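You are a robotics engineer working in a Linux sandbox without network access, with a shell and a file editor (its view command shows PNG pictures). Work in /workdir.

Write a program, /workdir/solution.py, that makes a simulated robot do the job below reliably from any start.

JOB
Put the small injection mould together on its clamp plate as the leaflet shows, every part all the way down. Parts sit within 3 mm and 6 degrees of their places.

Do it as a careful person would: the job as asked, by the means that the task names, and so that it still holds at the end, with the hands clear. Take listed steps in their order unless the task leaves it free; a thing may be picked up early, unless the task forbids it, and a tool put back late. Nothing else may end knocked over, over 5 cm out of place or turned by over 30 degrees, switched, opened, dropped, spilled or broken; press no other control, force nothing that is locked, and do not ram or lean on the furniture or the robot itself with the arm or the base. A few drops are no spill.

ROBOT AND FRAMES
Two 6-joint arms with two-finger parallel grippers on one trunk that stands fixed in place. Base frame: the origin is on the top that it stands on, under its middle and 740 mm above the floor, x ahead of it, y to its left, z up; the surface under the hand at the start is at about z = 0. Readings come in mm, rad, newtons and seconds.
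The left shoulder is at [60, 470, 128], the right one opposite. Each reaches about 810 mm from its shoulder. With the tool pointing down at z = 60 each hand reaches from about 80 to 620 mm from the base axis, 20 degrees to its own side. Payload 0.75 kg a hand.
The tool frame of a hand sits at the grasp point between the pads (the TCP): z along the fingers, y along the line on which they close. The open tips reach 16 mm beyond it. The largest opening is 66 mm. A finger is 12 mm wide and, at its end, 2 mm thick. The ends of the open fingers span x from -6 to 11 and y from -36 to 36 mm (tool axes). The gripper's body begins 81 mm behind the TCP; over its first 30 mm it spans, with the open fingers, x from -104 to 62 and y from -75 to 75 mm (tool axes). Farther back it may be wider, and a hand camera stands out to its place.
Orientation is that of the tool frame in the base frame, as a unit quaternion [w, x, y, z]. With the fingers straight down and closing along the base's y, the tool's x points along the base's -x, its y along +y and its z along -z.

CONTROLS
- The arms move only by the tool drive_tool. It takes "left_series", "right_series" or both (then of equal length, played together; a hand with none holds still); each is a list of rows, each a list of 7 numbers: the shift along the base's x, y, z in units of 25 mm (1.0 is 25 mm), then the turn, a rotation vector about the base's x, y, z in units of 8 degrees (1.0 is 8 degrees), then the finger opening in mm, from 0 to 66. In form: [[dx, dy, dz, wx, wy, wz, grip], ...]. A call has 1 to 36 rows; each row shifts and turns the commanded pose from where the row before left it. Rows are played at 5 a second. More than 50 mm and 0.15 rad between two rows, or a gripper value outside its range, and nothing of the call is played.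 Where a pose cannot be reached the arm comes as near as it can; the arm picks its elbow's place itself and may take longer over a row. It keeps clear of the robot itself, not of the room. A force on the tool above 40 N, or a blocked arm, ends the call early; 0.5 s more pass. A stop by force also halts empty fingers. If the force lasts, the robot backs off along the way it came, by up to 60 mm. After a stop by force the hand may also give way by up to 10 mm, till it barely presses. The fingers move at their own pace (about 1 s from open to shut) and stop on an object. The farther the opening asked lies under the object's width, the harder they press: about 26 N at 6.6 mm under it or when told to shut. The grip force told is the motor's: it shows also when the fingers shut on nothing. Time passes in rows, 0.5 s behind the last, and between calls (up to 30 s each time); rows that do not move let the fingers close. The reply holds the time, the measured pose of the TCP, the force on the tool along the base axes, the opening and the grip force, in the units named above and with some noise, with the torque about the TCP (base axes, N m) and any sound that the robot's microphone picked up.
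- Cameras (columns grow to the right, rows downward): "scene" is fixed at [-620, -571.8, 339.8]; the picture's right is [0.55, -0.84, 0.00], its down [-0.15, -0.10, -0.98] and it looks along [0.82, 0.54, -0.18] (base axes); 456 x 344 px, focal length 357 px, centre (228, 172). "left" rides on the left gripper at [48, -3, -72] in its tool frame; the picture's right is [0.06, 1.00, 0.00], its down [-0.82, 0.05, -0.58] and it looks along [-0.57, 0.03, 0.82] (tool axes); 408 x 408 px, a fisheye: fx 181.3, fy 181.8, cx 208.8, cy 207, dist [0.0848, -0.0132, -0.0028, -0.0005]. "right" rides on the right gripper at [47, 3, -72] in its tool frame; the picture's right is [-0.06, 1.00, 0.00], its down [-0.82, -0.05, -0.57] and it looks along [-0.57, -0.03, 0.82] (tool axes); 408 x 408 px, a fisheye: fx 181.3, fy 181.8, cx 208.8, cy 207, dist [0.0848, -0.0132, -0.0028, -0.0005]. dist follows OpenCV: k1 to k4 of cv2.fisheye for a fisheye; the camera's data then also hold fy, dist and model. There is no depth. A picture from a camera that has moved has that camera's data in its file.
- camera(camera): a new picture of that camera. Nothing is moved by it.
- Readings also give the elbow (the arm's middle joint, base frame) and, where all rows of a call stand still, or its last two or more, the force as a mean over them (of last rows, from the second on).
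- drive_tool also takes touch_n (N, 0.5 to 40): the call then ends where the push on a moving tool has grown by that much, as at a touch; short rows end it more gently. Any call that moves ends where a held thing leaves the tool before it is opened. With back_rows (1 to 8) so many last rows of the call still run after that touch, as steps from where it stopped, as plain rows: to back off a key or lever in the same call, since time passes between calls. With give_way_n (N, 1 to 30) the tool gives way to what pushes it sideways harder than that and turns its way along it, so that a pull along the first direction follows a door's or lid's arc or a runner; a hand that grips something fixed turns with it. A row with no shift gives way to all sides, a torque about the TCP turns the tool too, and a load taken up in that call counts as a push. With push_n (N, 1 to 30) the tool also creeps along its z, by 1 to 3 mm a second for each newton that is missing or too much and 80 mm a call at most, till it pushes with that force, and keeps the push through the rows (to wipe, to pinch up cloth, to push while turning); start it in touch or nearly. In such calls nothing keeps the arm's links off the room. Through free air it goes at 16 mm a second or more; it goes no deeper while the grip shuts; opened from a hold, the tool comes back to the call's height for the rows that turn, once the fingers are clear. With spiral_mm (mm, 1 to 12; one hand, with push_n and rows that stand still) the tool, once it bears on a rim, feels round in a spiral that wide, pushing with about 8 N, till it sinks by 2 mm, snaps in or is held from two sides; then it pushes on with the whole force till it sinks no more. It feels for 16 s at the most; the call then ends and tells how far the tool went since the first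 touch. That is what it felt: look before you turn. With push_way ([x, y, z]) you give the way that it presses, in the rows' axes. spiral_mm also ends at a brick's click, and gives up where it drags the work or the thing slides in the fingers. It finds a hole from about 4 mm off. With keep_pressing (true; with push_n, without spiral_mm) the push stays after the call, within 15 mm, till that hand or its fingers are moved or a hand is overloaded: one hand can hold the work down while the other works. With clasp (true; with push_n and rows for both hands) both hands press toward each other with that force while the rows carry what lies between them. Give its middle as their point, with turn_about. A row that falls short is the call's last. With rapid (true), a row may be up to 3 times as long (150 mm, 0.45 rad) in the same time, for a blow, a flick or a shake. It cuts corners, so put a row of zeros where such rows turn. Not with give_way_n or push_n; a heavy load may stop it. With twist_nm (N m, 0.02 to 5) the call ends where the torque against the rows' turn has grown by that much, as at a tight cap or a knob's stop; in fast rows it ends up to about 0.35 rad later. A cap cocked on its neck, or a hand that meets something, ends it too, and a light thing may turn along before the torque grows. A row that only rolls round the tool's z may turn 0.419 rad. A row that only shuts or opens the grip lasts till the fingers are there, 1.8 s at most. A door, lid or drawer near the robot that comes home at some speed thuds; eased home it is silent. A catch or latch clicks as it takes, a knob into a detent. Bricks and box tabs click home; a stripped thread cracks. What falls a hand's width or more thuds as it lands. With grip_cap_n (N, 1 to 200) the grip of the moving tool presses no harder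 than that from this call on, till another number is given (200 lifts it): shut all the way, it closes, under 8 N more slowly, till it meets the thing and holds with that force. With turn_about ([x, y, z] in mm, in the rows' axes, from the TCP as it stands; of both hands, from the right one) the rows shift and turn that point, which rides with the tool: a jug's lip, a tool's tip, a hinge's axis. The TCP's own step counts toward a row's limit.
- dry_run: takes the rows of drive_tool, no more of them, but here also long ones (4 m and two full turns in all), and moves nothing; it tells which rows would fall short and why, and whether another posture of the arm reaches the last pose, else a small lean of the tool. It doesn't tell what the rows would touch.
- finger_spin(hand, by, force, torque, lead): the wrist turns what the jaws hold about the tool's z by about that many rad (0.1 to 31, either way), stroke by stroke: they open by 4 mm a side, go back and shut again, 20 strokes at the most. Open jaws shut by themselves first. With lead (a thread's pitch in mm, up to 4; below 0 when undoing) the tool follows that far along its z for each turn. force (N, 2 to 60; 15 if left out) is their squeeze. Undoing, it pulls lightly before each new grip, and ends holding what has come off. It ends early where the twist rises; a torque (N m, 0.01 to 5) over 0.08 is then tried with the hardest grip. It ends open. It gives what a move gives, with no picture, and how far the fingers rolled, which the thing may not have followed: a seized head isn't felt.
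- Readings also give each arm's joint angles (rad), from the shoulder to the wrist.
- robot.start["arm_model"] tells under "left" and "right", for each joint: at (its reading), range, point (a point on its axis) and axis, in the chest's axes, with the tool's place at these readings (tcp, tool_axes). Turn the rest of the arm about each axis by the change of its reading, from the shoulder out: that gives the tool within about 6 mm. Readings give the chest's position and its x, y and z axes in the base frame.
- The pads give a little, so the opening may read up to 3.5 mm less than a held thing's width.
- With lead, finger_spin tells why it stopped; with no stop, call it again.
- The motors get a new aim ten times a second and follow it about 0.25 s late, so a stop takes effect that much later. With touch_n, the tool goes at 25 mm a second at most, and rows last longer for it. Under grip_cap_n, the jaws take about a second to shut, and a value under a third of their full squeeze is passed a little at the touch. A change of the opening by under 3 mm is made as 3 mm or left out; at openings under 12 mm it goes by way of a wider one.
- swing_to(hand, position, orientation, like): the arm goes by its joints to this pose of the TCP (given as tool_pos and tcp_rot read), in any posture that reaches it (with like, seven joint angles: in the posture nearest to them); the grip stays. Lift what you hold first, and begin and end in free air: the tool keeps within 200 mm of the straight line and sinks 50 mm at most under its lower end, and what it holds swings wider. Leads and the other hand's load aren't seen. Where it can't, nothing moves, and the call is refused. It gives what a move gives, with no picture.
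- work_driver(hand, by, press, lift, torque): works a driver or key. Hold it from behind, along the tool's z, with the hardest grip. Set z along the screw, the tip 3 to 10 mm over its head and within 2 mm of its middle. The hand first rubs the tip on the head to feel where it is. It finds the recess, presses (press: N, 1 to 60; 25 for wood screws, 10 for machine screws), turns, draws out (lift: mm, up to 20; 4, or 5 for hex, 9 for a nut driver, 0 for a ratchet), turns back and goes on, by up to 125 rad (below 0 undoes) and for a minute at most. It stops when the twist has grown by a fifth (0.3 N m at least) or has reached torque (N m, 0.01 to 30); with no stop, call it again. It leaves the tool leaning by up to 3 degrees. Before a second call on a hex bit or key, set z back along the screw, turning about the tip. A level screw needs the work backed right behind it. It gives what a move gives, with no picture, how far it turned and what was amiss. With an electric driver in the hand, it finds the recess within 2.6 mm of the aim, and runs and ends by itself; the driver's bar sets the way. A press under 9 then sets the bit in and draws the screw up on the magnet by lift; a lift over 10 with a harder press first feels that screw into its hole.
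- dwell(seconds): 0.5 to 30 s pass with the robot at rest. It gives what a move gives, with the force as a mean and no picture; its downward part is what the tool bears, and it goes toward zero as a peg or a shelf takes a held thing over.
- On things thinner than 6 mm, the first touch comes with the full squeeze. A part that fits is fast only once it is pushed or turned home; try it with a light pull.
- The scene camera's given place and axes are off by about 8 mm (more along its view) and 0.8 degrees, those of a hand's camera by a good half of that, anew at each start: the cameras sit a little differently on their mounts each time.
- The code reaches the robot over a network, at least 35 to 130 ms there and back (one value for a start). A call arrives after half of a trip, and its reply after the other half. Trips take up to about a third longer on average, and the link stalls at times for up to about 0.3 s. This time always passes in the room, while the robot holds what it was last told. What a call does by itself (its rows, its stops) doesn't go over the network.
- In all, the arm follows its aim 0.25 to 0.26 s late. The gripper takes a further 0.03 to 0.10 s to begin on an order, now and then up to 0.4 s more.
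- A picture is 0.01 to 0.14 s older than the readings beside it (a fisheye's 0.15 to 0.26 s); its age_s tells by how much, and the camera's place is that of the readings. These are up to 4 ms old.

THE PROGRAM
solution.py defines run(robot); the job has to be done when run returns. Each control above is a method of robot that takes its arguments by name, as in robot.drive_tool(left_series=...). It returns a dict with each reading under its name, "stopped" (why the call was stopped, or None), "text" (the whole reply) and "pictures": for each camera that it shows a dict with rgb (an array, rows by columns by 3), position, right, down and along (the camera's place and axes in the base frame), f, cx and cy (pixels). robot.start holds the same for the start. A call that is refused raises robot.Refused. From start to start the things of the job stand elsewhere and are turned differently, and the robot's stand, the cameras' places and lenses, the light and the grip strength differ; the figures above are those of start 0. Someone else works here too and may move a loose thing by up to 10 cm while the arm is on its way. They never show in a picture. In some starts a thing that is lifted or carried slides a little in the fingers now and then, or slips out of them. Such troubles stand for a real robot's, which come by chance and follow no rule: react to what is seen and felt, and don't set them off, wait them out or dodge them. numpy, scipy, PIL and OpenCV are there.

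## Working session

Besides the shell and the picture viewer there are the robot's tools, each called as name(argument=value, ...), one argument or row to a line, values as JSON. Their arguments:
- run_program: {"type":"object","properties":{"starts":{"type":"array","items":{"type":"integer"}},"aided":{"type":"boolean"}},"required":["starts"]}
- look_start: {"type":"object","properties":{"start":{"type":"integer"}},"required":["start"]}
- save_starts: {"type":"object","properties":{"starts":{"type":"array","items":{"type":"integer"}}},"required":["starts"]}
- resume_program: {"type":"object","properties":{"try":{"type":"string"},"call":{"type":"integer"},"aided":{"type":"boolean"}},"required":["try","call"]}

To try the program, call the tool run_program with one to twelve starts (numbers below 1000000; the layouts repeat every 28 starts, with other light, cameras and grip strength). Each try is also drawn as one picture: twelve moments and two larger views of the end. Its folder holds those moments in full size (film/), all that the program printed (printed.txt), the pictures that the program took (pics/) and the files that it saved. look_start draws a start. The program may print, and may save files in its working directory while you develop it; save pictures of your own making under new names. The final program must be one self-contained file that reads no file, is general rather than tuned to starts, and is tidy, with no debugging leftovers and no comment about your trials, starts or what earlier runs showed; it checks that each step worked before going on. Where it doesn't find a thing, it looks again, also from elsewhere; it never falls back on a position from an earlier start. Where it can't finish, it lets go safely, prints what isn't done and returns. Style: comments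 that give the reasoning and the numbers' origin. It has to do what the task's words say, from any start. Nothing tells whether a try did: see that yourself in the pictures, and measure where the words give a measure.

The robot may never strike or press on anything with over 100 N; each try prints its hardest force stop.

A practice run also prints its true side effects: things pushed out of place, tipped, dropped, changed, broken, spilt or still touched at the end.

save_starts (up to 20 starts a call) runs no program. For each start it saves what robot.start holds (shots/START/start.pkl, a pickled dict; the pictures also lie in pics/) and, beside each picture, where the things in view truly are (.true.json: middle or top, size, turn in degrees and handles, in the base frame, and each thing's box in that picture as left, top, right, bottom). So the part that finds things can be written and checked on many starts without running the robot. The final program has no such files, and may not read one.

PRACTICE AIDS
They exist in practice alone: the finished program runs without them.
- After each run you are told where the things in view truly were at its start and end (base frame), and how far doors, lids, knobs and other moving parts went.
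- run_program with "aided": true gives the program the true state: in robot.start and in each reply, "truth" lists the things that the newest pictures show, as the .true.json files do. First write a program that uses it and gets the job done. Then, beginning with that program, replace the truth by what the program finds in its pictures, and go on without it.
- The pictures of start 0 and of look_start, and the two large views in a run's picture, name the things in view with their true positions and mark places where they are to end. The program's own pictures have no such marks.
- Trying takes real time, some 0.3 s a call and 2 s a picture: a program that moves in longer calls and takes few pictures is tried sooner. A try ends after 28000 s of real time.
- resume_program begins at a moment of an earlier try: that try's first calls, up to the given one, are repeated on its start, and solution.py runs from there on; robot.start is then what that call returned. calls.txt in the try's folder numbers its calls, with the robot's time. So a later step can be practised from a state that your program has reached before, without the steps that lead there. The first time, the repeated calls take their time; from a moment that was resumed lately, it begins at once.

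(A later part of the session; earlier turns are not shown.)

```bash
cd /workdir && ls runs | tail -15 && python3 sm.py 038 2>&1 | tail -30
```

```text
037_start2021
037_start2022
037_start2032
038_start2023
038_start2024
038_start2025
038_start2026
038_start2027
038_start2028
038_start2029
038_start2030
038_start2031
038_start2033
038_start2034
038_start2060
== 038_start2034
 | cost 0.34 [np.float64(0.3), np.float64(220.5)]
ejecpi l0 pk(-0,-1,1) V56[5,0] m0.5/4 e-6 l1.2 p1.2 v(-0.1,0.1,0.2;0.1;85) | cost 0.02 [inf, np.float64(0.0), inf, np.float64(0.0)]
retusp r0 pk(-0,0,0) V90 m0.3/14 e-11 l-1.4 p-1.4 v(-0.1,0.1,0.8;0.6;93) | cost 0.03 [inf, np.float64(0.0)]
retusp r0 pk(-1,-0,0) V68 m0.4/9 e-9 l0.1 p0.1 v(-0.1,0.1,-0.1;0.9;82) | cost 0.64 [np.float64(17.9), np.float64(282.0), np.float64(0.6), np.float64(69.5)]
spacbl l0 pk(-0,0,1) V54 m0.5/3 e-8 l0.9 p0.9 v(0.1,0.1,-0.1;0.1;81) | cost 32.70 [np.float64(42.1), np.float64(276.0), np.float64(32.7), np.float64(129.0)]
spacbl l24RELAY pk(0,-1,0) | cost 1.14 [np.float64(1.1), np.float64(25.2)]
spacbl l8 pk(-0,1,1) V77 m0.3/5 e-10 l1.1 p1.1 v(-0.2,0.0,0.4;0.2;86) | cost 0.58 [np.float64(0.6), inf]
corepl l0 pk(-1,0,1) V83[14,0] m0.5/4 e-11 l-0.2 p-0.2 v(-0.0,-0.1,0.9;0.0;99) | cost 0.32 [np.float64(38.8), np.float64(0.3), np.float64(6.9), np.float64(0.3)]
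corein r0 pk(-0,0,1) V79 m0.6/11 e-12 l7.6 p0.6 v(-0.1,-0.0,0.9;0.6;65) | cost 0.34 [np.float64(38.8), np.float64(0.3)]
corein r8 pk(-1,2,1) V80 m0.4/8 e-8 l10.8 p1.2 v(0.1,-0.1,-0.2;0.7;91) | cost 0.78 [inf, np.float64(0.8)]
cavipl r0 pk(1,-1,0) V60[-16,30] m0.2/3 e-10 l-0.5 p-0.5 v(0.0,0.1,2.4;0.5;90) | cost 0.13 [inf, np.float64(0.1)]
sprubu r0 pk(-1,0,1) V75 m0.4/10 e-4 eT-7 l13.2 p5.0 p82.9 !345F !347F p81.3 v(0.1,0.0,-0.8;0.5;98) | cost 0.35 [inf, np.float64(0.3)]
locari r8 pk(2,1,2) V59 m0.5/5 e-8 l-0.5 p-0.5 v(0.1,0.2,1.1;0.5;74)
== 038_start2060
 | cost 28.70 [np.float64(28.7), inf]
ejecpi l0 | FAILED the ejector pin plate is not where it was | cost 15.58 [np.float64(40.9), inf, np.float64(15.6), np.float64(inf)]
ejecpi l8RELAY pk(-1,-0,1) | cost 0.23 [np.float64(0.2), np.float64(63.6)]
ejecpi l0 pk(0,-1,-0) V58[18,0] m0.4/5 e-6 l1.0 p1.0 v(0.1,0.0,-0.4;0.1;79) | cost 3.17 [np.float64(3.2), np.float64(5.3), np.float64(5.8), np.float64(5.3)]
retusp l16 | FAILED the return spring is not where it was | cost 2.76 [np.float64(2.8), np.float64(5.3), np.float64(5.1), np.float64(5.4)]
retusp l16 pk(-2,0,-1) V75 m0.2/7 e-5 l-3.1 p-3.1 v(0.1,-0.2,-2.5;0.5;96) | cost 0.36 [np.float64(6.3), np.float64(0.4)]
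retusp r8 pk(-0,-1,-0) V69 m0.1/11 e-9 l-2.2 p-2.2 v(0.1,0.2,1.2;1.1;97) | cost 0.45 [np.float64(0.6), inf, np.float64(0.5), np.float64(41.5)]
spacbl l0 pk(-1,1,1) V58[-19,-0] m0.1/5 e-7 l0.0 p0.0 v(0.1,0.1,-0.0;0.1;66) | cost 0.57 [np.float64(0.6), inf]
spacbl l8 pk(-1,1,1) V85 m0.4/4 e-7 l-0.3 p-0.3 v(-0.1,0.1,-0.5;0.2;82) | cost 0.16 [np.float64(0.2), inf]
corepl l0 pk(-1,-1,1) V72[22,0] m0.4/3 e-6 l0.7 p0.7 v(0.2,-0.2,1.1;0.1;94) | cost 0.01 [np.float64(0.0), np.float64(3.0), np.float64(54.2), np.float64(3.0)]
corein l0 pk(-1,-0,-0) V65 m0.3/6 e-8 l7.2 p0.8 v(0.0,0.1,-1.3;0.7;82) | cost 2.85 [np.float64(52.3), np.float64(2.9)]
corein r16 pk(4,3,1) V72 m0.2/9 e-11 l9.8 p0.8 v(0.0,0.0,0.2;0.3;92) | cost 2.65 [np.float64(4.8), np.float64(2.6)]
cavipl r16 pk(1,1,-0) V54[10,30] m0.4/3 e-5 l-0.1 p-0.1 v(0.5,-0.1,1.2;0.0;89) | cost 2.26 [np.float64(9.4), np.float64(2.3)]
sprubu r16 pk(0,-1,0) V79 m0.4/13 e-1 eT-7 l13.4 p5.0 p88.8 !353F p84.1 v(0.1,0.1,0.2;0.3;80) | cost 1.43 [inf, np.float64(1.4)]
locari r16 pk(-1,1,-0) V75 m0.3/6 e-6 l-0.3 p-0.3 v(0.4,0.2,-0.2;0.9;84)
```

```bash
cd /workdir && cat src/p7_job.py
```

```text
# ---------------------------------------------------------------------------------------------
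# The job
# ---------------------------------------------------------------------------------------------

# Where a hand's camera goes to look for things: x, y toward the arm's own side, z.
VIEWS = [(150, 80, 330), (130, 280, 330), (170, 170, 260), (90, 220, 260), (230, 280, 280)]
# Light pushes (N) with a sway (mm), under which a part that binds works its way down.
WRIGGLE = [(6, 6), (12, 6)]
# Ever wider twists in tool axes within which a held part is sought. Between flat pads it can only
# slide along x and z and turn about y.
SLIDES = [(0.3, 0.2, 0.3, 0.004, 0.008, 0.004), (3, 0.3, 3, 0.01, 0.08, 0.01),
          (7, 0.3, 6, 0.02, 0.2, 0.02)]


def lever_of(shape):
    """How far from a part's middle a wrong turn of it begins to matter."""
    return {EJECTOR: 17, SPACER: 12}.get(shape, 8 if shape.round else 62)


class Job:
    """The steps of the work. Each checks its result, and raises Failed if that is amiss."""

    def __init__(self, robot):
        self.world = World()
        self.arms = [Arm(robot, self.world, name) for name in SIDE]
        self.busy = list(self.arms)  # the arms that are not parked
        for arm in self.arms:
            self.world.see_fingers(arm, Picture(robot.start["pictures"][arm.name]), arm.gap)

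    # Getting about

    def go(self, arm, tool):
        """Bring the tool to a pose above the work."""
        if not arm.synced:
            arm.sync()
        goal = arm.reaches(tool, -0.04)
        if goal is None:
            raise Failed("a pose is out of reach")
        if not arm.move(route(arm, goal), 25 if arm.load() else 40):
            raise Failed("the arm was stopped on its way")

    def rise(self, arm):
        """Straight up until the fingertips, or what they hold, are over all that stands about."""
        tallest = max(body.shape.height for body in self.world.bodies if body.parent is not arm)
        clear = max(TRAVEL, tallest + 15)
        for aside in 0, 15, 30, 0:
            lowest = arm.load().pose()[2, 3] if arm.load() else apply(arm.pose(), 16 * Z)[2]
            if lowest > clear - 12 or arm.move(arm.line(shift(z=clear - lowest) @ arm.pose()), 14):
                return
            self.back_off(arm, aside)  # the robot may be keeping the gripper off its post
        raise Failed("the arm was stopped on its way up")

    @staticmethod
    def back_off(arm, by):
        """A short way toward the open middle of the table, away from the post and the feet."""
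        way = (250, 0) - arm.pose()[:2, 3]
        arm.move(arm.line(shift(*by * way / norm(way), 4) @ arm.pose()), 5, touch=True)

    def park(self, arm):
        """Up and out to the arm's own side, clear of the work and of the other arm."""
        side = SIDE[arm.name]
        self.rise(arm)
        self.go(arm, pose(hand_down(-side * 30 * DEG), (250, side * 480, 290)))
        self.busy.remove(arm)

    def take_turn(self, arm):
        """Only one arm is out at a time. It begins with its fingers open."""
        for other in list(self.busy):
            if other is not arm:
                self.park(other)
        self.busy = [arm]
        self.rise(arm)
        if arm.grip < OPEN:
            arm.set_grip(OPEN)

    # Finding things

    def view(self, arm, x, y, z):
        """Look from a place of the camera, with the fingers toward the other arm."""
        self.take_turn(arm)
        camera = pose(hand_down(-SIDE[arm.name] * 90 * DEG), (x, y, z))
        self.go(arm, camera @ shift(*-arm.nominal_mount[:3, 3]))
        arm.look()

    def survey(self):
        """Each hand looks its half of the table over."""
        for arm in self.arms[::-1]:
            self.park(arm)
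        for arm in self.arms:
            for x, y, z in VIEWS[:2]:
                self.view(arm, x, SIDE[arm.name] * y, z)

    def inspect(self, body):
        """Tell which way up a fallen part lies, by a look from near by and from its side."""
        near, options = body.pose(), []
        for arm, yaw, back in itertools.product(self.arms, (90, -90, 0, 180), (45, 75, 105, 135)):
            # The part stays on the camera's axis, between the fingers. Plates show only from aside.
            grip = (pose(hand_down(yaw * DEG), Z * body.shape.height)
                    @ shift(*-back * arm.nominal_mount[:3, 2]))
            if body.shape.radius < 40 or abs(yaw) == 90 and back > 100:
                cost = stand_cost(arm, near, grip, OPEN, max(0, TRAVEL - near[2, 3] - back))
                options.append((cost + back / 20 + (arm not in self.busy), arm, near @ grip))
        cost, arm, tool = min(options, key=lambda option: option[0])
        if cost < 30:
            self.take_turn(arm)
            self.go(arm, shift(z=max(0, TRAVEL + 16 - tool[2, 3])) @ tool)
            arm.move(arm.line(tool), 20)
            body.lost = True
            arm.look()

    def find(self, part):
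        """The bodies of a kind that are yet to be fitted, after looking from place to place until
        there is one. One that has fallen comes first: it may lie in the others' way."""
        bodies = [b for b in self.world.bodies if b.shape.part is part]
        bodies = [b for b in bodies if b.fallen] or bodies
        views = [(arm, x, SIDE[arm.name] * y, z) for arm in self.arms for x, y, z in VIEWS]
        last = next((b.pose() for b in bodies if b.known()), np.eye(4))
        views.sort(key=lambda view: norm(last[:2, 3] - view[1:3]))
        if bodies[0].fallen:
            views.insert(0, (self.busy[0], *last[:2, 3], 240))
        for k, view in enumerate([None] + views + views):
            if k == len(views) + 1 and part is not self.world.mould.shape:
                bodies[0].drop(last)  # something may have knocked it over
            try:
                if view:
                    self.view(*view)
                for body in bodies:
                    if body.fallen and not body.lost:
                        self.inspect(body)
            except Failed:
                continue
            found = [b for b in bodies if b.known() and not (b.lost or b.parent and b.parent.lost)]
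            if found:
                return found
        raise Failed(f"no {part.name} is to be seen")

    def plan(self, part, seat):
        """Choose the arm, the part, the grips for taking and for putting, and a spot on the table
        if it can't go straight to its seat: it has to be righted, or no arm has room at both ends.
        A cost of 30 means that the gripper lacks 7 mm of room, and one of 300 that it lacks 23."""
        self.find(self.world.mould.shape)
        bodies, seat = self.find(part), self.world.mould.pose() @ seat
        first = bodies[0]
        spots = free_spots(self.world, first, (seat[:2, 3] + first.pose()[:2, 3]) / 2)[:12:3]

        def goals(body, spots):
            if body.shape is part:
                return [seat]
            return [spot @ flat(0, 0, k * 30 * DEG) @ body.shape.righted
                    for spot in spots for k in range(12)]

        options = []
        for body, arm in itertools.product(bodies, self.arms):
            cost, goal, take, put = best_plan(arm, body, body.pose(), goals(body, spots))
            options.append((cost, arm, body, take, put, None if goal is seat else goal))
        if min(option[0] for option in options) > 30:
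            # Just to be moved, a part that is short enough may also be taken by its ends.
            short = not first.shape.round and first.shape.outline[0] < OPEN - 10
            yaws = [0] if first.shape.round else [0, 60, 120]
            for spot in [spot @ flat(0, 0, yaw * DEG) for spot in spots for yaw in yaws]:
                onward = min(best_plan(a, first, spot, goals(first, [spot]))[0] for a in self.arms)
                for arm, by_ends in itertools.product(self.arms, {False, short}):
                    cost, _, take, put = best_plan(arm, first, first.pose(), [spot], by_ends)
                    options.append((cost + onward + 15, arm, first, take, put, spot))
        cost, *plan = min(options, key=lambda option: option[0] + (option[1] not in self.busy))
        note("cost", cost, [round(o[0], 1) for o in options[:4]])
        if cost > 300:
            raise Failed(f"there is no way to carry the {part.name}")
        return plan

    # Handling a part

    def grasp(self, arm, body, grip):
        """Close the fingers on a part, after two looks at it on the way down."""
        shape, carried, planned = body.shape, inverse(grip), body.pose()
        width, tips = width_in(shape, grip), GRIPS[shape][1]
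        self.take_turn(arm)

        def check():
            missed, moved = body not in arm.look(), inverse(planned) @ body.pose()
            if missed and body.missed:
                body.drop(planned)  # twice in a row: it no longer stands as it did
            body.missed = missed
            # The grip was chosen for its room, which holds only near the planned place.
            strayed = norm(moved[:2, 3]) > 12 or abs(yaw_of(moved)) > 20 * DEG
            if missed or strayed or body.shape is not shape:
                raise Failed(f"the {shape.name} is not where it was")

        near = max(45, shape.outline[2] - tips + 20)
        self.go(arm, shift(z=max(TRAVEL - planned[2, 3], near)) @ planned @ grip)
        check()
        arm.grip = min(OPEN, width + 16)
        arm.move(arm.line(shift(z=near) @ body.pose() @ grip), 20)
        check()
        lever = 8 if shape.round else 30
        if shape.outline[2] - tips > 6:
            arm.line_up(carried, shift(z=shape.outline[2] - tips) @ body.pose(), lever, 1.5)
        arm.line_up(carried, body.pose(), lever, 2.0)
        for _ in range(3):
            height = arm.correction(carried, body.pose(), lever)[1]
            if height < 1.5 or not arm.move(arm.sunk(carried, height), 4, touch=True):
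                break
        note("pick off", to_twist(inverse(body.pose()) @ arm.pose() @ carried) * (1, 1, 1, 57, 57, 57))
        arm.set_grip(0)
        if abs(arm.gap + 1.5 - width) > 3.5:  # the pads give by up to 3.5 mm
            arm.set_grip(width + 16)
            body.drop(planned)
            raise Failed(f"the fingers missed the {shape.name}")
        # Closing has centred the part between the pads.
        local = inverse(arm.pose()) @ body.pose()
        local[1, 3] = 0
        body.put(local, arm, np.zeros((6, 6)))
        self.let_slide(body, (1.5, 0.6, 1.5, 0.02, 0.025, 0.02))
        arm.forget(0.3)
        if shape.radius > 50 and distance_to_robot(apply(arm.pose(), envelope(arm)[0])).min() < 8:
            self.back_off(arm, 10)  # a plate that scrapes on an arm's foot tilts in the fingers

    @staticmethod
    def let_slide(body, by):
        """Allow for a held part's having moved between the pads by this much, in tool axes."""
        a = adjoint(inverse(body.local) @ shift(*PAD))
        body.loosen(a @ np.diag(np.square(by)) @ a.T)

    def measure(self, arm):
        """Look, and make sure of how the held part sits. Returns all that is seen."""
        body = arm.load()
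        for slide in SLIDES:
            self.let_slide(body, slide)
            seen = arm.look()
            if body in seen:
                break
            arm.set_grip(0)  # the opening tells whether it is there at all
        else:
            raise Failed(f"the {body.shape.name} doesn't show in the hand")
        # Held by its top 5 mm, a part tilts at the first touch, so it is put down and taken anew.
        # Only the bush can't stand on the table. A slide under 4.5 mm may be an error of sight.
        tips = apply(inverse(body.local), PAD + 4 * Z)[2]
        top = body.shape.box[2] if body.shape.box else body.shape.height
        if tips > max(GRIPS[body.shape][1] + 4.5, top - 5) and body.shape is not BUSH:
            raise Failed(f"the {body.shape.name} has slid to the fingertips")
        return seen

    def release(self, arm, shape, *place):
        """Let go of the held part, which then has this shape and place, and rise from it."""
        body = arm.load()
        arm.set_grip(width_in(body.shape, body.local) + 12)
        body.shape = shape
        body.put(*place)
        arm.forget(0.3)
        self.rise(arm)
        arm.set_grip(OPEN)

    def set_down(self, arm, spot):
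        """Put the held part on the table."""
        body = arm.load()
        self.rise(arm)
        self.go(arm, shift(z=TRAVEL) @ spot @ inverse(body.local))
        for _ in range(2):
            arm.move(arm.line(shift(z=-6) @ spot @ inverse(body.local)), 5, touch=True)
            here = body.pose()
            if here[2, 3] < spot[2, 3] + 5:
                break
        else:
            raise Failed(f"something is in the way of the {body.shape.name}")
        ways_up = [(s, here @ body.shape.rest @ inverse(s.rest)) for s in POSTURES[body.shape.part]]
        shape, here = min(ways_up, key=lambda option: tilt_of(option[1]))
        here = flat(*here[:2, 3], yaw_of(here))
        self.release(arm, shape, here, None, ON_TABLE + spread(2, 0, 0, 0.03))

    def empty_hands(self):
        """After a failed step: put down what is held."""
        for arm in self.arms:
            body = arm.load()
            if not body:
                continue
            near, grip = (170, SIDE[arm.name] * 200), inverse(body.local)
            spots = [spot @ flat(0, 0, yaw * DEG)
                     for spot in free_spots(self.world, body, near)[:40:4] for yaw in (0, 90, -90)]
            spots.sort(key=lambda spot: stand_cost(arm, spot, grip, OPEN, TRAVEL, body))
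            for spot in spots[:12:4]:
                with contextlib.suppress(Failed):
                    self.set_down(arm, spot)
                if not arm.load():
                    break
            else:
                raise Failed(f"there is no room to put the {body.shape.name} down")

    def thread(self, arm, seat, meets):
        """Bring the held part over its seat and onto its pins or into its hole. Returns whether
        it went on."""
        body, mould = arm.load(), self.world.mould
        lever = lever_of(body.shape)

        def over():
            q = arm.reaches(self.above(seat, OVER) @ inverse(body.local), -0.04)
            if q is None:
                raise Failed("the seat is out of reach")
            return q

        # A held plate hides the mould, so that is measured from beside it. From there only the
        # waist and the last joint turn, which leaves the other joints' errors as they are.
        planned = mould.pose()
        self.rise(arm)
        self.go(arm, arm.pose(vantage(arm, over(), mould)))
        note("vantage", self.world.share_from(arm, arm.q, mould), (arm.q - over())[[0, 5]] / DEG)
        if mould not in self.measure(arm) or norm(mould.pose()[:2, 3] - planned[:2, 3]) > 20:
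            raise Failed("the clamp plate is not where it was")
        arm.move([np.r_[over()[0], arm.q[1:5], over()[5]]], 20)
        if meets < 100:
            arm.line_up(body.local, self.above(seat, OVER - 8), lever, 3.0)
            self.measure(arm)
        arm.line_up(body.local, self.above(seat, meets), lever, 1.5)
        self.measure(arm)
        arm.line_up(body.local, self.above(seat, meets), lever, 0.5)
        note("miss", arm.correction(body.local, self.above(seat, meets), lever)[2], "height", self.height(body) - meets)
        # The shoulder alone runs truest, and the first millimetres are the ones that count.
        # The arm gives about 1 mm for each N, so a part that misses bears on the pin with 10 N.
        arm.move(arm.sunk(body.local, self.height(body) - meets + 8), 4, touch=True)
        note("engaged", not arm.stopped, self.height(body) - meets)
        if self.height(body) > meets - 4.5:
            # Feel round for the way in. A wide sway would turn a round part over in the fingers.
            sways = [3] if body.shape.round else [3, 5, 7]
            arm.press([(5, sway) for sway in sways], self.height(body) - meets + 5.5)
            note("engaged", False, self.height(body) - meets)
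        return self.height(body) < meets - 4.5

    def above(self, seat, height):
        """The pose of a part at this height straight over its seat."""
        return self.world.mould.pose() @ shift(z=height - seat[2, 3]) @ seat

    def height(self, body):
        """The height of a part's underside over the clamp plate's."""
        return (inverse(self.world.mould.pose()) @ body.pose())[2, 3]

    def lower(self, arm, seat):
        """Slide the held part down till it touches. Returns how high over its seat it is felt."""
        body = arm.load()
        # An insert is only set into the mouth of its pocket: pushed hard there, it cocks and jams.
        stop = 7 if body.shape is INSERT else -8
        arm.move(arm.line(self.above(seat, seat[2, 3] + stop) @ inverse(body.local)), 5, touch=True)
        note("lowered", False, self.height(body) - seat[2, 3])
        if body.shape is INSERT:
            if self.height(body) - seat[2, 3] > 16:  # nearer to the pin's tip than to the pocket
                raise Failed("the core insert has missed its pin")
            # The grip keeps it upright. It slides till the fingertips come down on its flange.
            arm.press(WRIGGLE + [(19, 4), (27, 0)])
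            return self.height(body) - seat[2, 3] + GRIPS[INSERT][1] - TOPS[INSERT][1]
        if self.height(body) - seat[2, 3] > 3:
            arm.press(WRIGGLE)
        felt = self.height(body) - seat[2, 3]
        return max(felt, 0) + 5 if body.shape is BUSH else felt  # the bush slides in the fingers

    def tamp(self, arm, body, grip, force):
        """Press a part down from above: in the fingers it would slide at about 20 N. Returns the
        height at which it is felt afterwards."""
        opening, top = TOPS[body.shape]
        carried = inverse(shift(z=top - GRIPS[body.shape][1]) @ grip)
        arm.grip = opening
        hover = max(20, TRAVEL - self.height(body) - top)
        self.go(arm, shift(z=hover) @ body.pose() @ inverse(carried))
        if body.shape.height > top:
            arm.line_up(carried, shift(z=body.shape.height - top) @ body.pose(), 8, 0.6)
        arm.line_up(carried, body.pose(), 8, 1.0)
        arm.move(arm.sunk(carried, arm.correction(carried, body.pose(), 8)[1] + 3), 4, touch=True)
        note("pressed", (inverse(self.world.mould.pose()) @ arm.pose() @ carried)[2, 3])
        arm.press([(force, 0)])
        felt = (inverse(self.world.mould.pose()) @ arm.pose() @ carried)[2, 3]
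        note("pressed", felt)
        arm.forget(0.5)
        self.take_turn(arm)
        return felt

    def sits(self, arm, body, seat, felt):
        """Whether a part that was let go is down on its seat. Both the height at which it was
        felt and the one that is seen may be 2 mm off, and 3 mm and 6 degrees are allowed."""
        mould, shown = self.world.mould, False
        if felt > 4.5:
            return False
        # The part is assumed to stand 3 mm high, so that the picture has to show that it doesn't.
        play = spread(0.9 if body.shape is SPRING else 0.4, 5, 0.3 / body.shape.radius, 0.01)
        for slant in 0.7, 0.45:
            body.put(shift(z=max(felt, 3)) @ seat, mould, play)
            arm.move([vantage(arm, arm.q, body, slant)])
            if body in arm.look() and body.support > 0.6:
                shown, off = True, to_twist(inverse(seat) @ body.local)
                note("verify", off * (1, 1, 1, 57, 57, 57), body.support)
                down = abs(off[2]) < (4 if felt < 2.5 else 2)
                if down and norm(off[:2]) < 2.5 and norm(off[3:5]) < 4 * DEG:
                    return True
        if not shown:
            body.put(shift(z=felt) @ seat, mould, spread(0.5, 2, 0.02, 0.01))
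        return not shown and abs(felt) < 2.5

    def place(self, arm, grip, seat, meets):
        """Take the held part to its seat, let go, and make sure that it is all the way down."""
        body, mould = arm.load(), self.world.mould
        # The part keeps its turn in the hand; a round one is taken to have the planned turn.
        facing = yaw_of(grip @ body.local)
        seat = seat @ flat(0, 0, facing if body.shape.round else np.pi * round(facing / np.pi))
        grip = flat(0, 0, -yaw_of(seat)) @ grip
        for _ in range(3):
            if self.thread(arm, seat, meets):
                felt = self.lower(arm, seat)
                # A plate that stops this high has missed one of its pins; pressing would wedge it.
                if felt < 6 or body.shape.round:
                    break
        else:
            raise Failed(f"the {body.shape.name} doesn't go on")
        note("pressed", felt)
        self.release(arm, body.shape, shift(z=felt) @ seat, mould, spread(0.4, 2, 0.01, 0.01))
        mould.loosen(spread(1.0, 0, 0, 0.01))  # it is light enough to be pushed along
        # A push fit takes up to 25 N, and at 40 N the robot stops by itself.
        forces = [31, 31, 27]
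        while not self.sits(arm, body, seat, felt):
            # An insert that has jammed in the mouth of its pocket only comes free upward.
            if not forces or body.shape is INSERT and felt > 6:
                body.loosen(spread(1.5, 2, 0.04, 0.03))
                raise Failed(f"the {body.shape.name} is not all the way down")
            felt = self.tamp(arm, body, grip, forces.pop()) - seat[2, 3]
        self.world.bodies.remove(body)
        mould.shape.parts.append((body.shape, seat[:3, 3]))

    def withdraw(self, arm):
        """At the end: take the hand clear. A load that found no room is let down where it is."""
        body = arm.load()
        try:
            if body:
                arm.move(arm.line(shift(z=-body.pose()[2, 3] - 6) @ arm.pose()), 5, touch=True)
                self.release(arm, body.shape, body.pose(), None, ASKEW)
            self.park(arm)
        except Failed as failure:
            print(f"The {arm.name} hand could not be parked ({failure}).")

    def fit_part(self, part, x, z, meets):
        """One step of the leaflet, begun anew from where things then are until the part sits."""
        seat, reason = shift(x, 0, z), "it was only moved about"
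        for _ in range(12):
            if not any(arm.load() for arm in self.arms):
                arm, body, take, put, spot = self.plan(part, seat)
            try:
                if not arm.load():
                    self.grasp(arm, body, take)
                self.rise(arm)
                self.measure(arm)
                if spot is None:
                    return self.place(arm, put, seat, meets)
                self.set_down(arm, spot @ flat(0, 0, yaw_of(put @ body.local)))
            except Failed as failure:
                reason = failure
                note("FAILED", failure)
            if part is not BUSH:  # that one stays in the hand: on the table it would fall over
                self.empty_hands()
        raise Failed(reason)


def run(robot):
    job = Job(robot)
    try:
        job.survey()
        for step in STEPS:
            job.fit_part(*step)
    except (Failed, robot.Refused, np.linalg.LinAlgError) as failure:
        left = ", ".join(step[0].name for step in STEPS[len(job.world.mould.shape.parts) - 1:])
        print(f"Not done: {left} ({failure}).")
    for arm in list(job.busy):
        job.withdraw(arm)
```

```bash
cd /workdir && python3 sm.py 038_start2025 2>&1 | tail -8 | cut -c1-600; python3 sm.py 038_start2029 | tail -8 | cut -c1-600; python3 sm.py 038_start2027 | cut -c1-300
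```

```text
retusp r0 pk(0,-0,-0) V65 m0.1/7 e-8 l-1.6 p-1.6 v(-0.4,0.4,2.1;1.3;95) | cost 0.64 [np.float64(0.6), np.float64(68.2), np.float64(6.1), np.float64(420.3)]
spacbl l0 pk(-1,0,1) V56[12,0] m0.5/5 e-5 l-0.4 p-0.4 v(-0.1,0.1,0.7;0.1;87) | cost 21.63 [np.float64(21.6), np.float64(405.8)]
spacbl l32 pk(-3,1,1) V58[-0,-61] m0.3/11 e-11 l3.3 p2.0 v(-0.0,0.1,-0.0;0.1;86) | cost 1.72 [np.float64(1.7), inf]
corepl l0 pk(-0,-0,-0) V50[13,-2] m0.5/4 e-7 l0.3 p0.3 v(0.1,-0.3,1.1;0.0;99) | cost 0.02 [np.float64(9.9), np.float64(0.2), inf, np.float64(0.0)]
corein r0 pk(4,-0,-1) V88 m0.4/7 e-7 l8.3 p1.5 v(0.0,-0.1,-0.7;0.8;82) | cost 0.20 [np.float64(9.9), np.float64(0.2)]
corein r0 pk(-3,1,-0) V68 m0.2/8 e-8 l8.6 p1.2 v(0.0,-0.0,-1.1;0.3;80) | cost 0.56 [inf, np.float64(0.6)]
cavipl r0 pk(1,-0,1) V74[-18,30] m0.3/3 e-8 l0.7 p0.7 v(-0.4,0.0,1.5;0.1;74) | cost 0.02 [inf, np.float64(0.0)]
sprubu r0 pk(-0,0,1) !293SLIP | FAILED the sprue bush has slipped from the fingers
retusp l8 pk(1,-1,0) V86 m0.3/2 e-4 eT-13 l0.2 p0.2 v(-0.0,0.1,2.2;0.6;97) | cost 0.44 [inf, np.float64(0.9), inf, np.float64(0.4)]
spacbl r0 pk(0,-1,1) V79 m0.4/5 e-9 l0.2 p0.2 v(0.1,-0.1,0.7;0.1;75) | cost 0.97 [np.float64(25.1), np.float64(1.0)]
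spacbl r0 pk(1,0,-0) V62[6,-30] m0.4/5 e-9 l-0.6 p-0.6 v(0.1,-0.1,0.3;0.2;80) | cost 1.52 [inf, np.float64(1.5)]
corepl r0 pk(1,0,0) V63[-18,0] m0.2/5 e-8 l1.3 p1.3 v(-0.4,-0.2,1.6;0.1;90) | cost 0.04 [np.float64(1.2), np.float64(32.1), np.float64(0.0), np.float64(3.4)]
corein l0 pk(2,1,0) V63 m0.1/7 e-7 l8.2 p0.4 v(0.0,0.1,-0.4;1.0;82) | cost 1.51 [np.float64(1.5), np.float64(37.4)]
corein l8 pk(1,1,1) !232SLIP | FAILED the core insert has slipped from the fingers | cost 69.00 [np.float64(69.0), np.float64(2389.2), np.float64(93.3), np.float64(310.5)]
corein l32RELAY | FAILED the core insert is not where it was !239None ["left hand out of reach, approached as far as the arm can: row 32 (row 32: the arm would meet the robot's body; short by 5.0 mm and 0.0  | cost 96.06 [np.float64(391.4), np.float64(702.0), np.float64(416.5), np.float64(96.5)]
corein l24RELAY !249None ["left hand out of reach, approached as far as the arm can: row 2 (row 2: the arm would meet the robot's body; short by 5.0 mm and 0.035  !251None ["left hand out of reach, approached as far as the arm can: row 2 (row 2: the arm would meet the robot's body; short by 5.0 mm and 0.017  pk(0,1,0) !255None ["left hand out of reach, approached as far as the arm can: row 1 (row 1: the arm would meet the robot's body; short by 9.0 mm and 0.017  !257None ["left hand out of reach, approached as far as the arm can: row 1 (row 1: the arm would meet the robot's body; short by 8.0 
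== 038_start2027
 | cost 2.38 [inf, np.float64(2.4)]
ejecpi r0 pk(0,1,0) V54[-19,0] m0.3/6 e-6 l0.7 p0.7 v(-0.3,0.2,-0.2;0.1;78) | cost 0.01 [np.float64(0.0), np.float64(1.5), np.float64(0.0), np.float64(4.5)]
retusp l0 pk(0,-2,1) V59 m0.3/6 e-7 l-0.7 p-0.7 v(-0.1,-0.3,-1.1;1.1;93) | cost 1.32 [np.float64(1.3), np.float64(3.0)]
retusp l16 pk(-1,-2,1) V82 m0.5/10 e-3 eT-13 l-2.2 p-2.2 v(-0.1,0.1,1.5;0.6;97) | cost 0.24 [np.float64(5.3), np.float64(0.9), inf, np.float64(0.2)]
spacbl r0 pk(-0,-0,0) V76 m0.5/4 e-9 l1.1 p1.1 v(0.0,0.1,0.7;0.0;70) | cost 0.96 [np.float64(22.7), np.float64(1.0)]
spacbl r0 pk(1,-1,1) !128SLIP | FAILED the spacer block has slipped from the fingers | cost 27.53 [np.float64(36.1), np.float64(32.3), np.float64(inf), np.float64(inf)]
spacbl r0RELAY pk(0,1,1) !146SLIP | FAILED the spacer block has slipped from the fingers | cost 27.55 [np.float64(36.9), np.float64(33.3), np.float64(inf), np.float64(inf)]
spacbl r0RELAY pk(-1,-0,1) | cost 10.04 [inf, np.float64(10.0)]
spacbl r32RELAY pk(0,-1,-0) | cost 2.62 [inf, np.float64(2.6)]
spacbl r0 pk(1,-0,0) V56[6,-30] m0.2/6 e-8 l0.2 p0.2 v(-0.1,0.1,-0.0;0.1;73) | cost 1.24 [inf, np.float64(1.2)]
corepl r0 pk(1,-0,0) V61[-19,0] m0.2/6 e-9 l0.1 p0.1 v(-0.5,-0.1,1.9;0.1;90) | cost 0.02 [np.float64(0.2), np.float64(2.7), np.float64(0.0), inf]
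corein l0 pk(3,0,0) V65 m0.2/6 e-8 l9.2 p0.7 v(0.0,0.1,0.2;0.5;80) | cost 0.38 [np.float64(0.4), np.float64(3.3)]
corein l8 pk(-1,0,1) V84 m0.4/8 e-10 l9.3 !304F p-0.7 v(0.0,0.1,-1.1;0.5;80) | cost 1.15 [np.float64(1.1), inf]
cavipl l0 pk(-0,1,1) V67[15,0] m0.4/5 e-10 l1.1 p1.1 v(-0.1,-0.1,0.6;0.0;91) | cost 0.34 [np.float64(0.3), np.float64(6.0)]
sprubu l8 pk(0,-0,1) V79 m0.2/9 e-3 eT-6 l8.7 p5.0 p82.4 !376F p81.2 v(0.1,0.1,-0.2;0.2;84) | cost 0.12 [np.float64(0.1), inf]
locari l0 pk(-0,-1,1) V73[17,-0] m0.8/3 e-4 eT-12 l-0.7 p-0.7 v(-0.2,-0.1,0.0;0.5;93)
```

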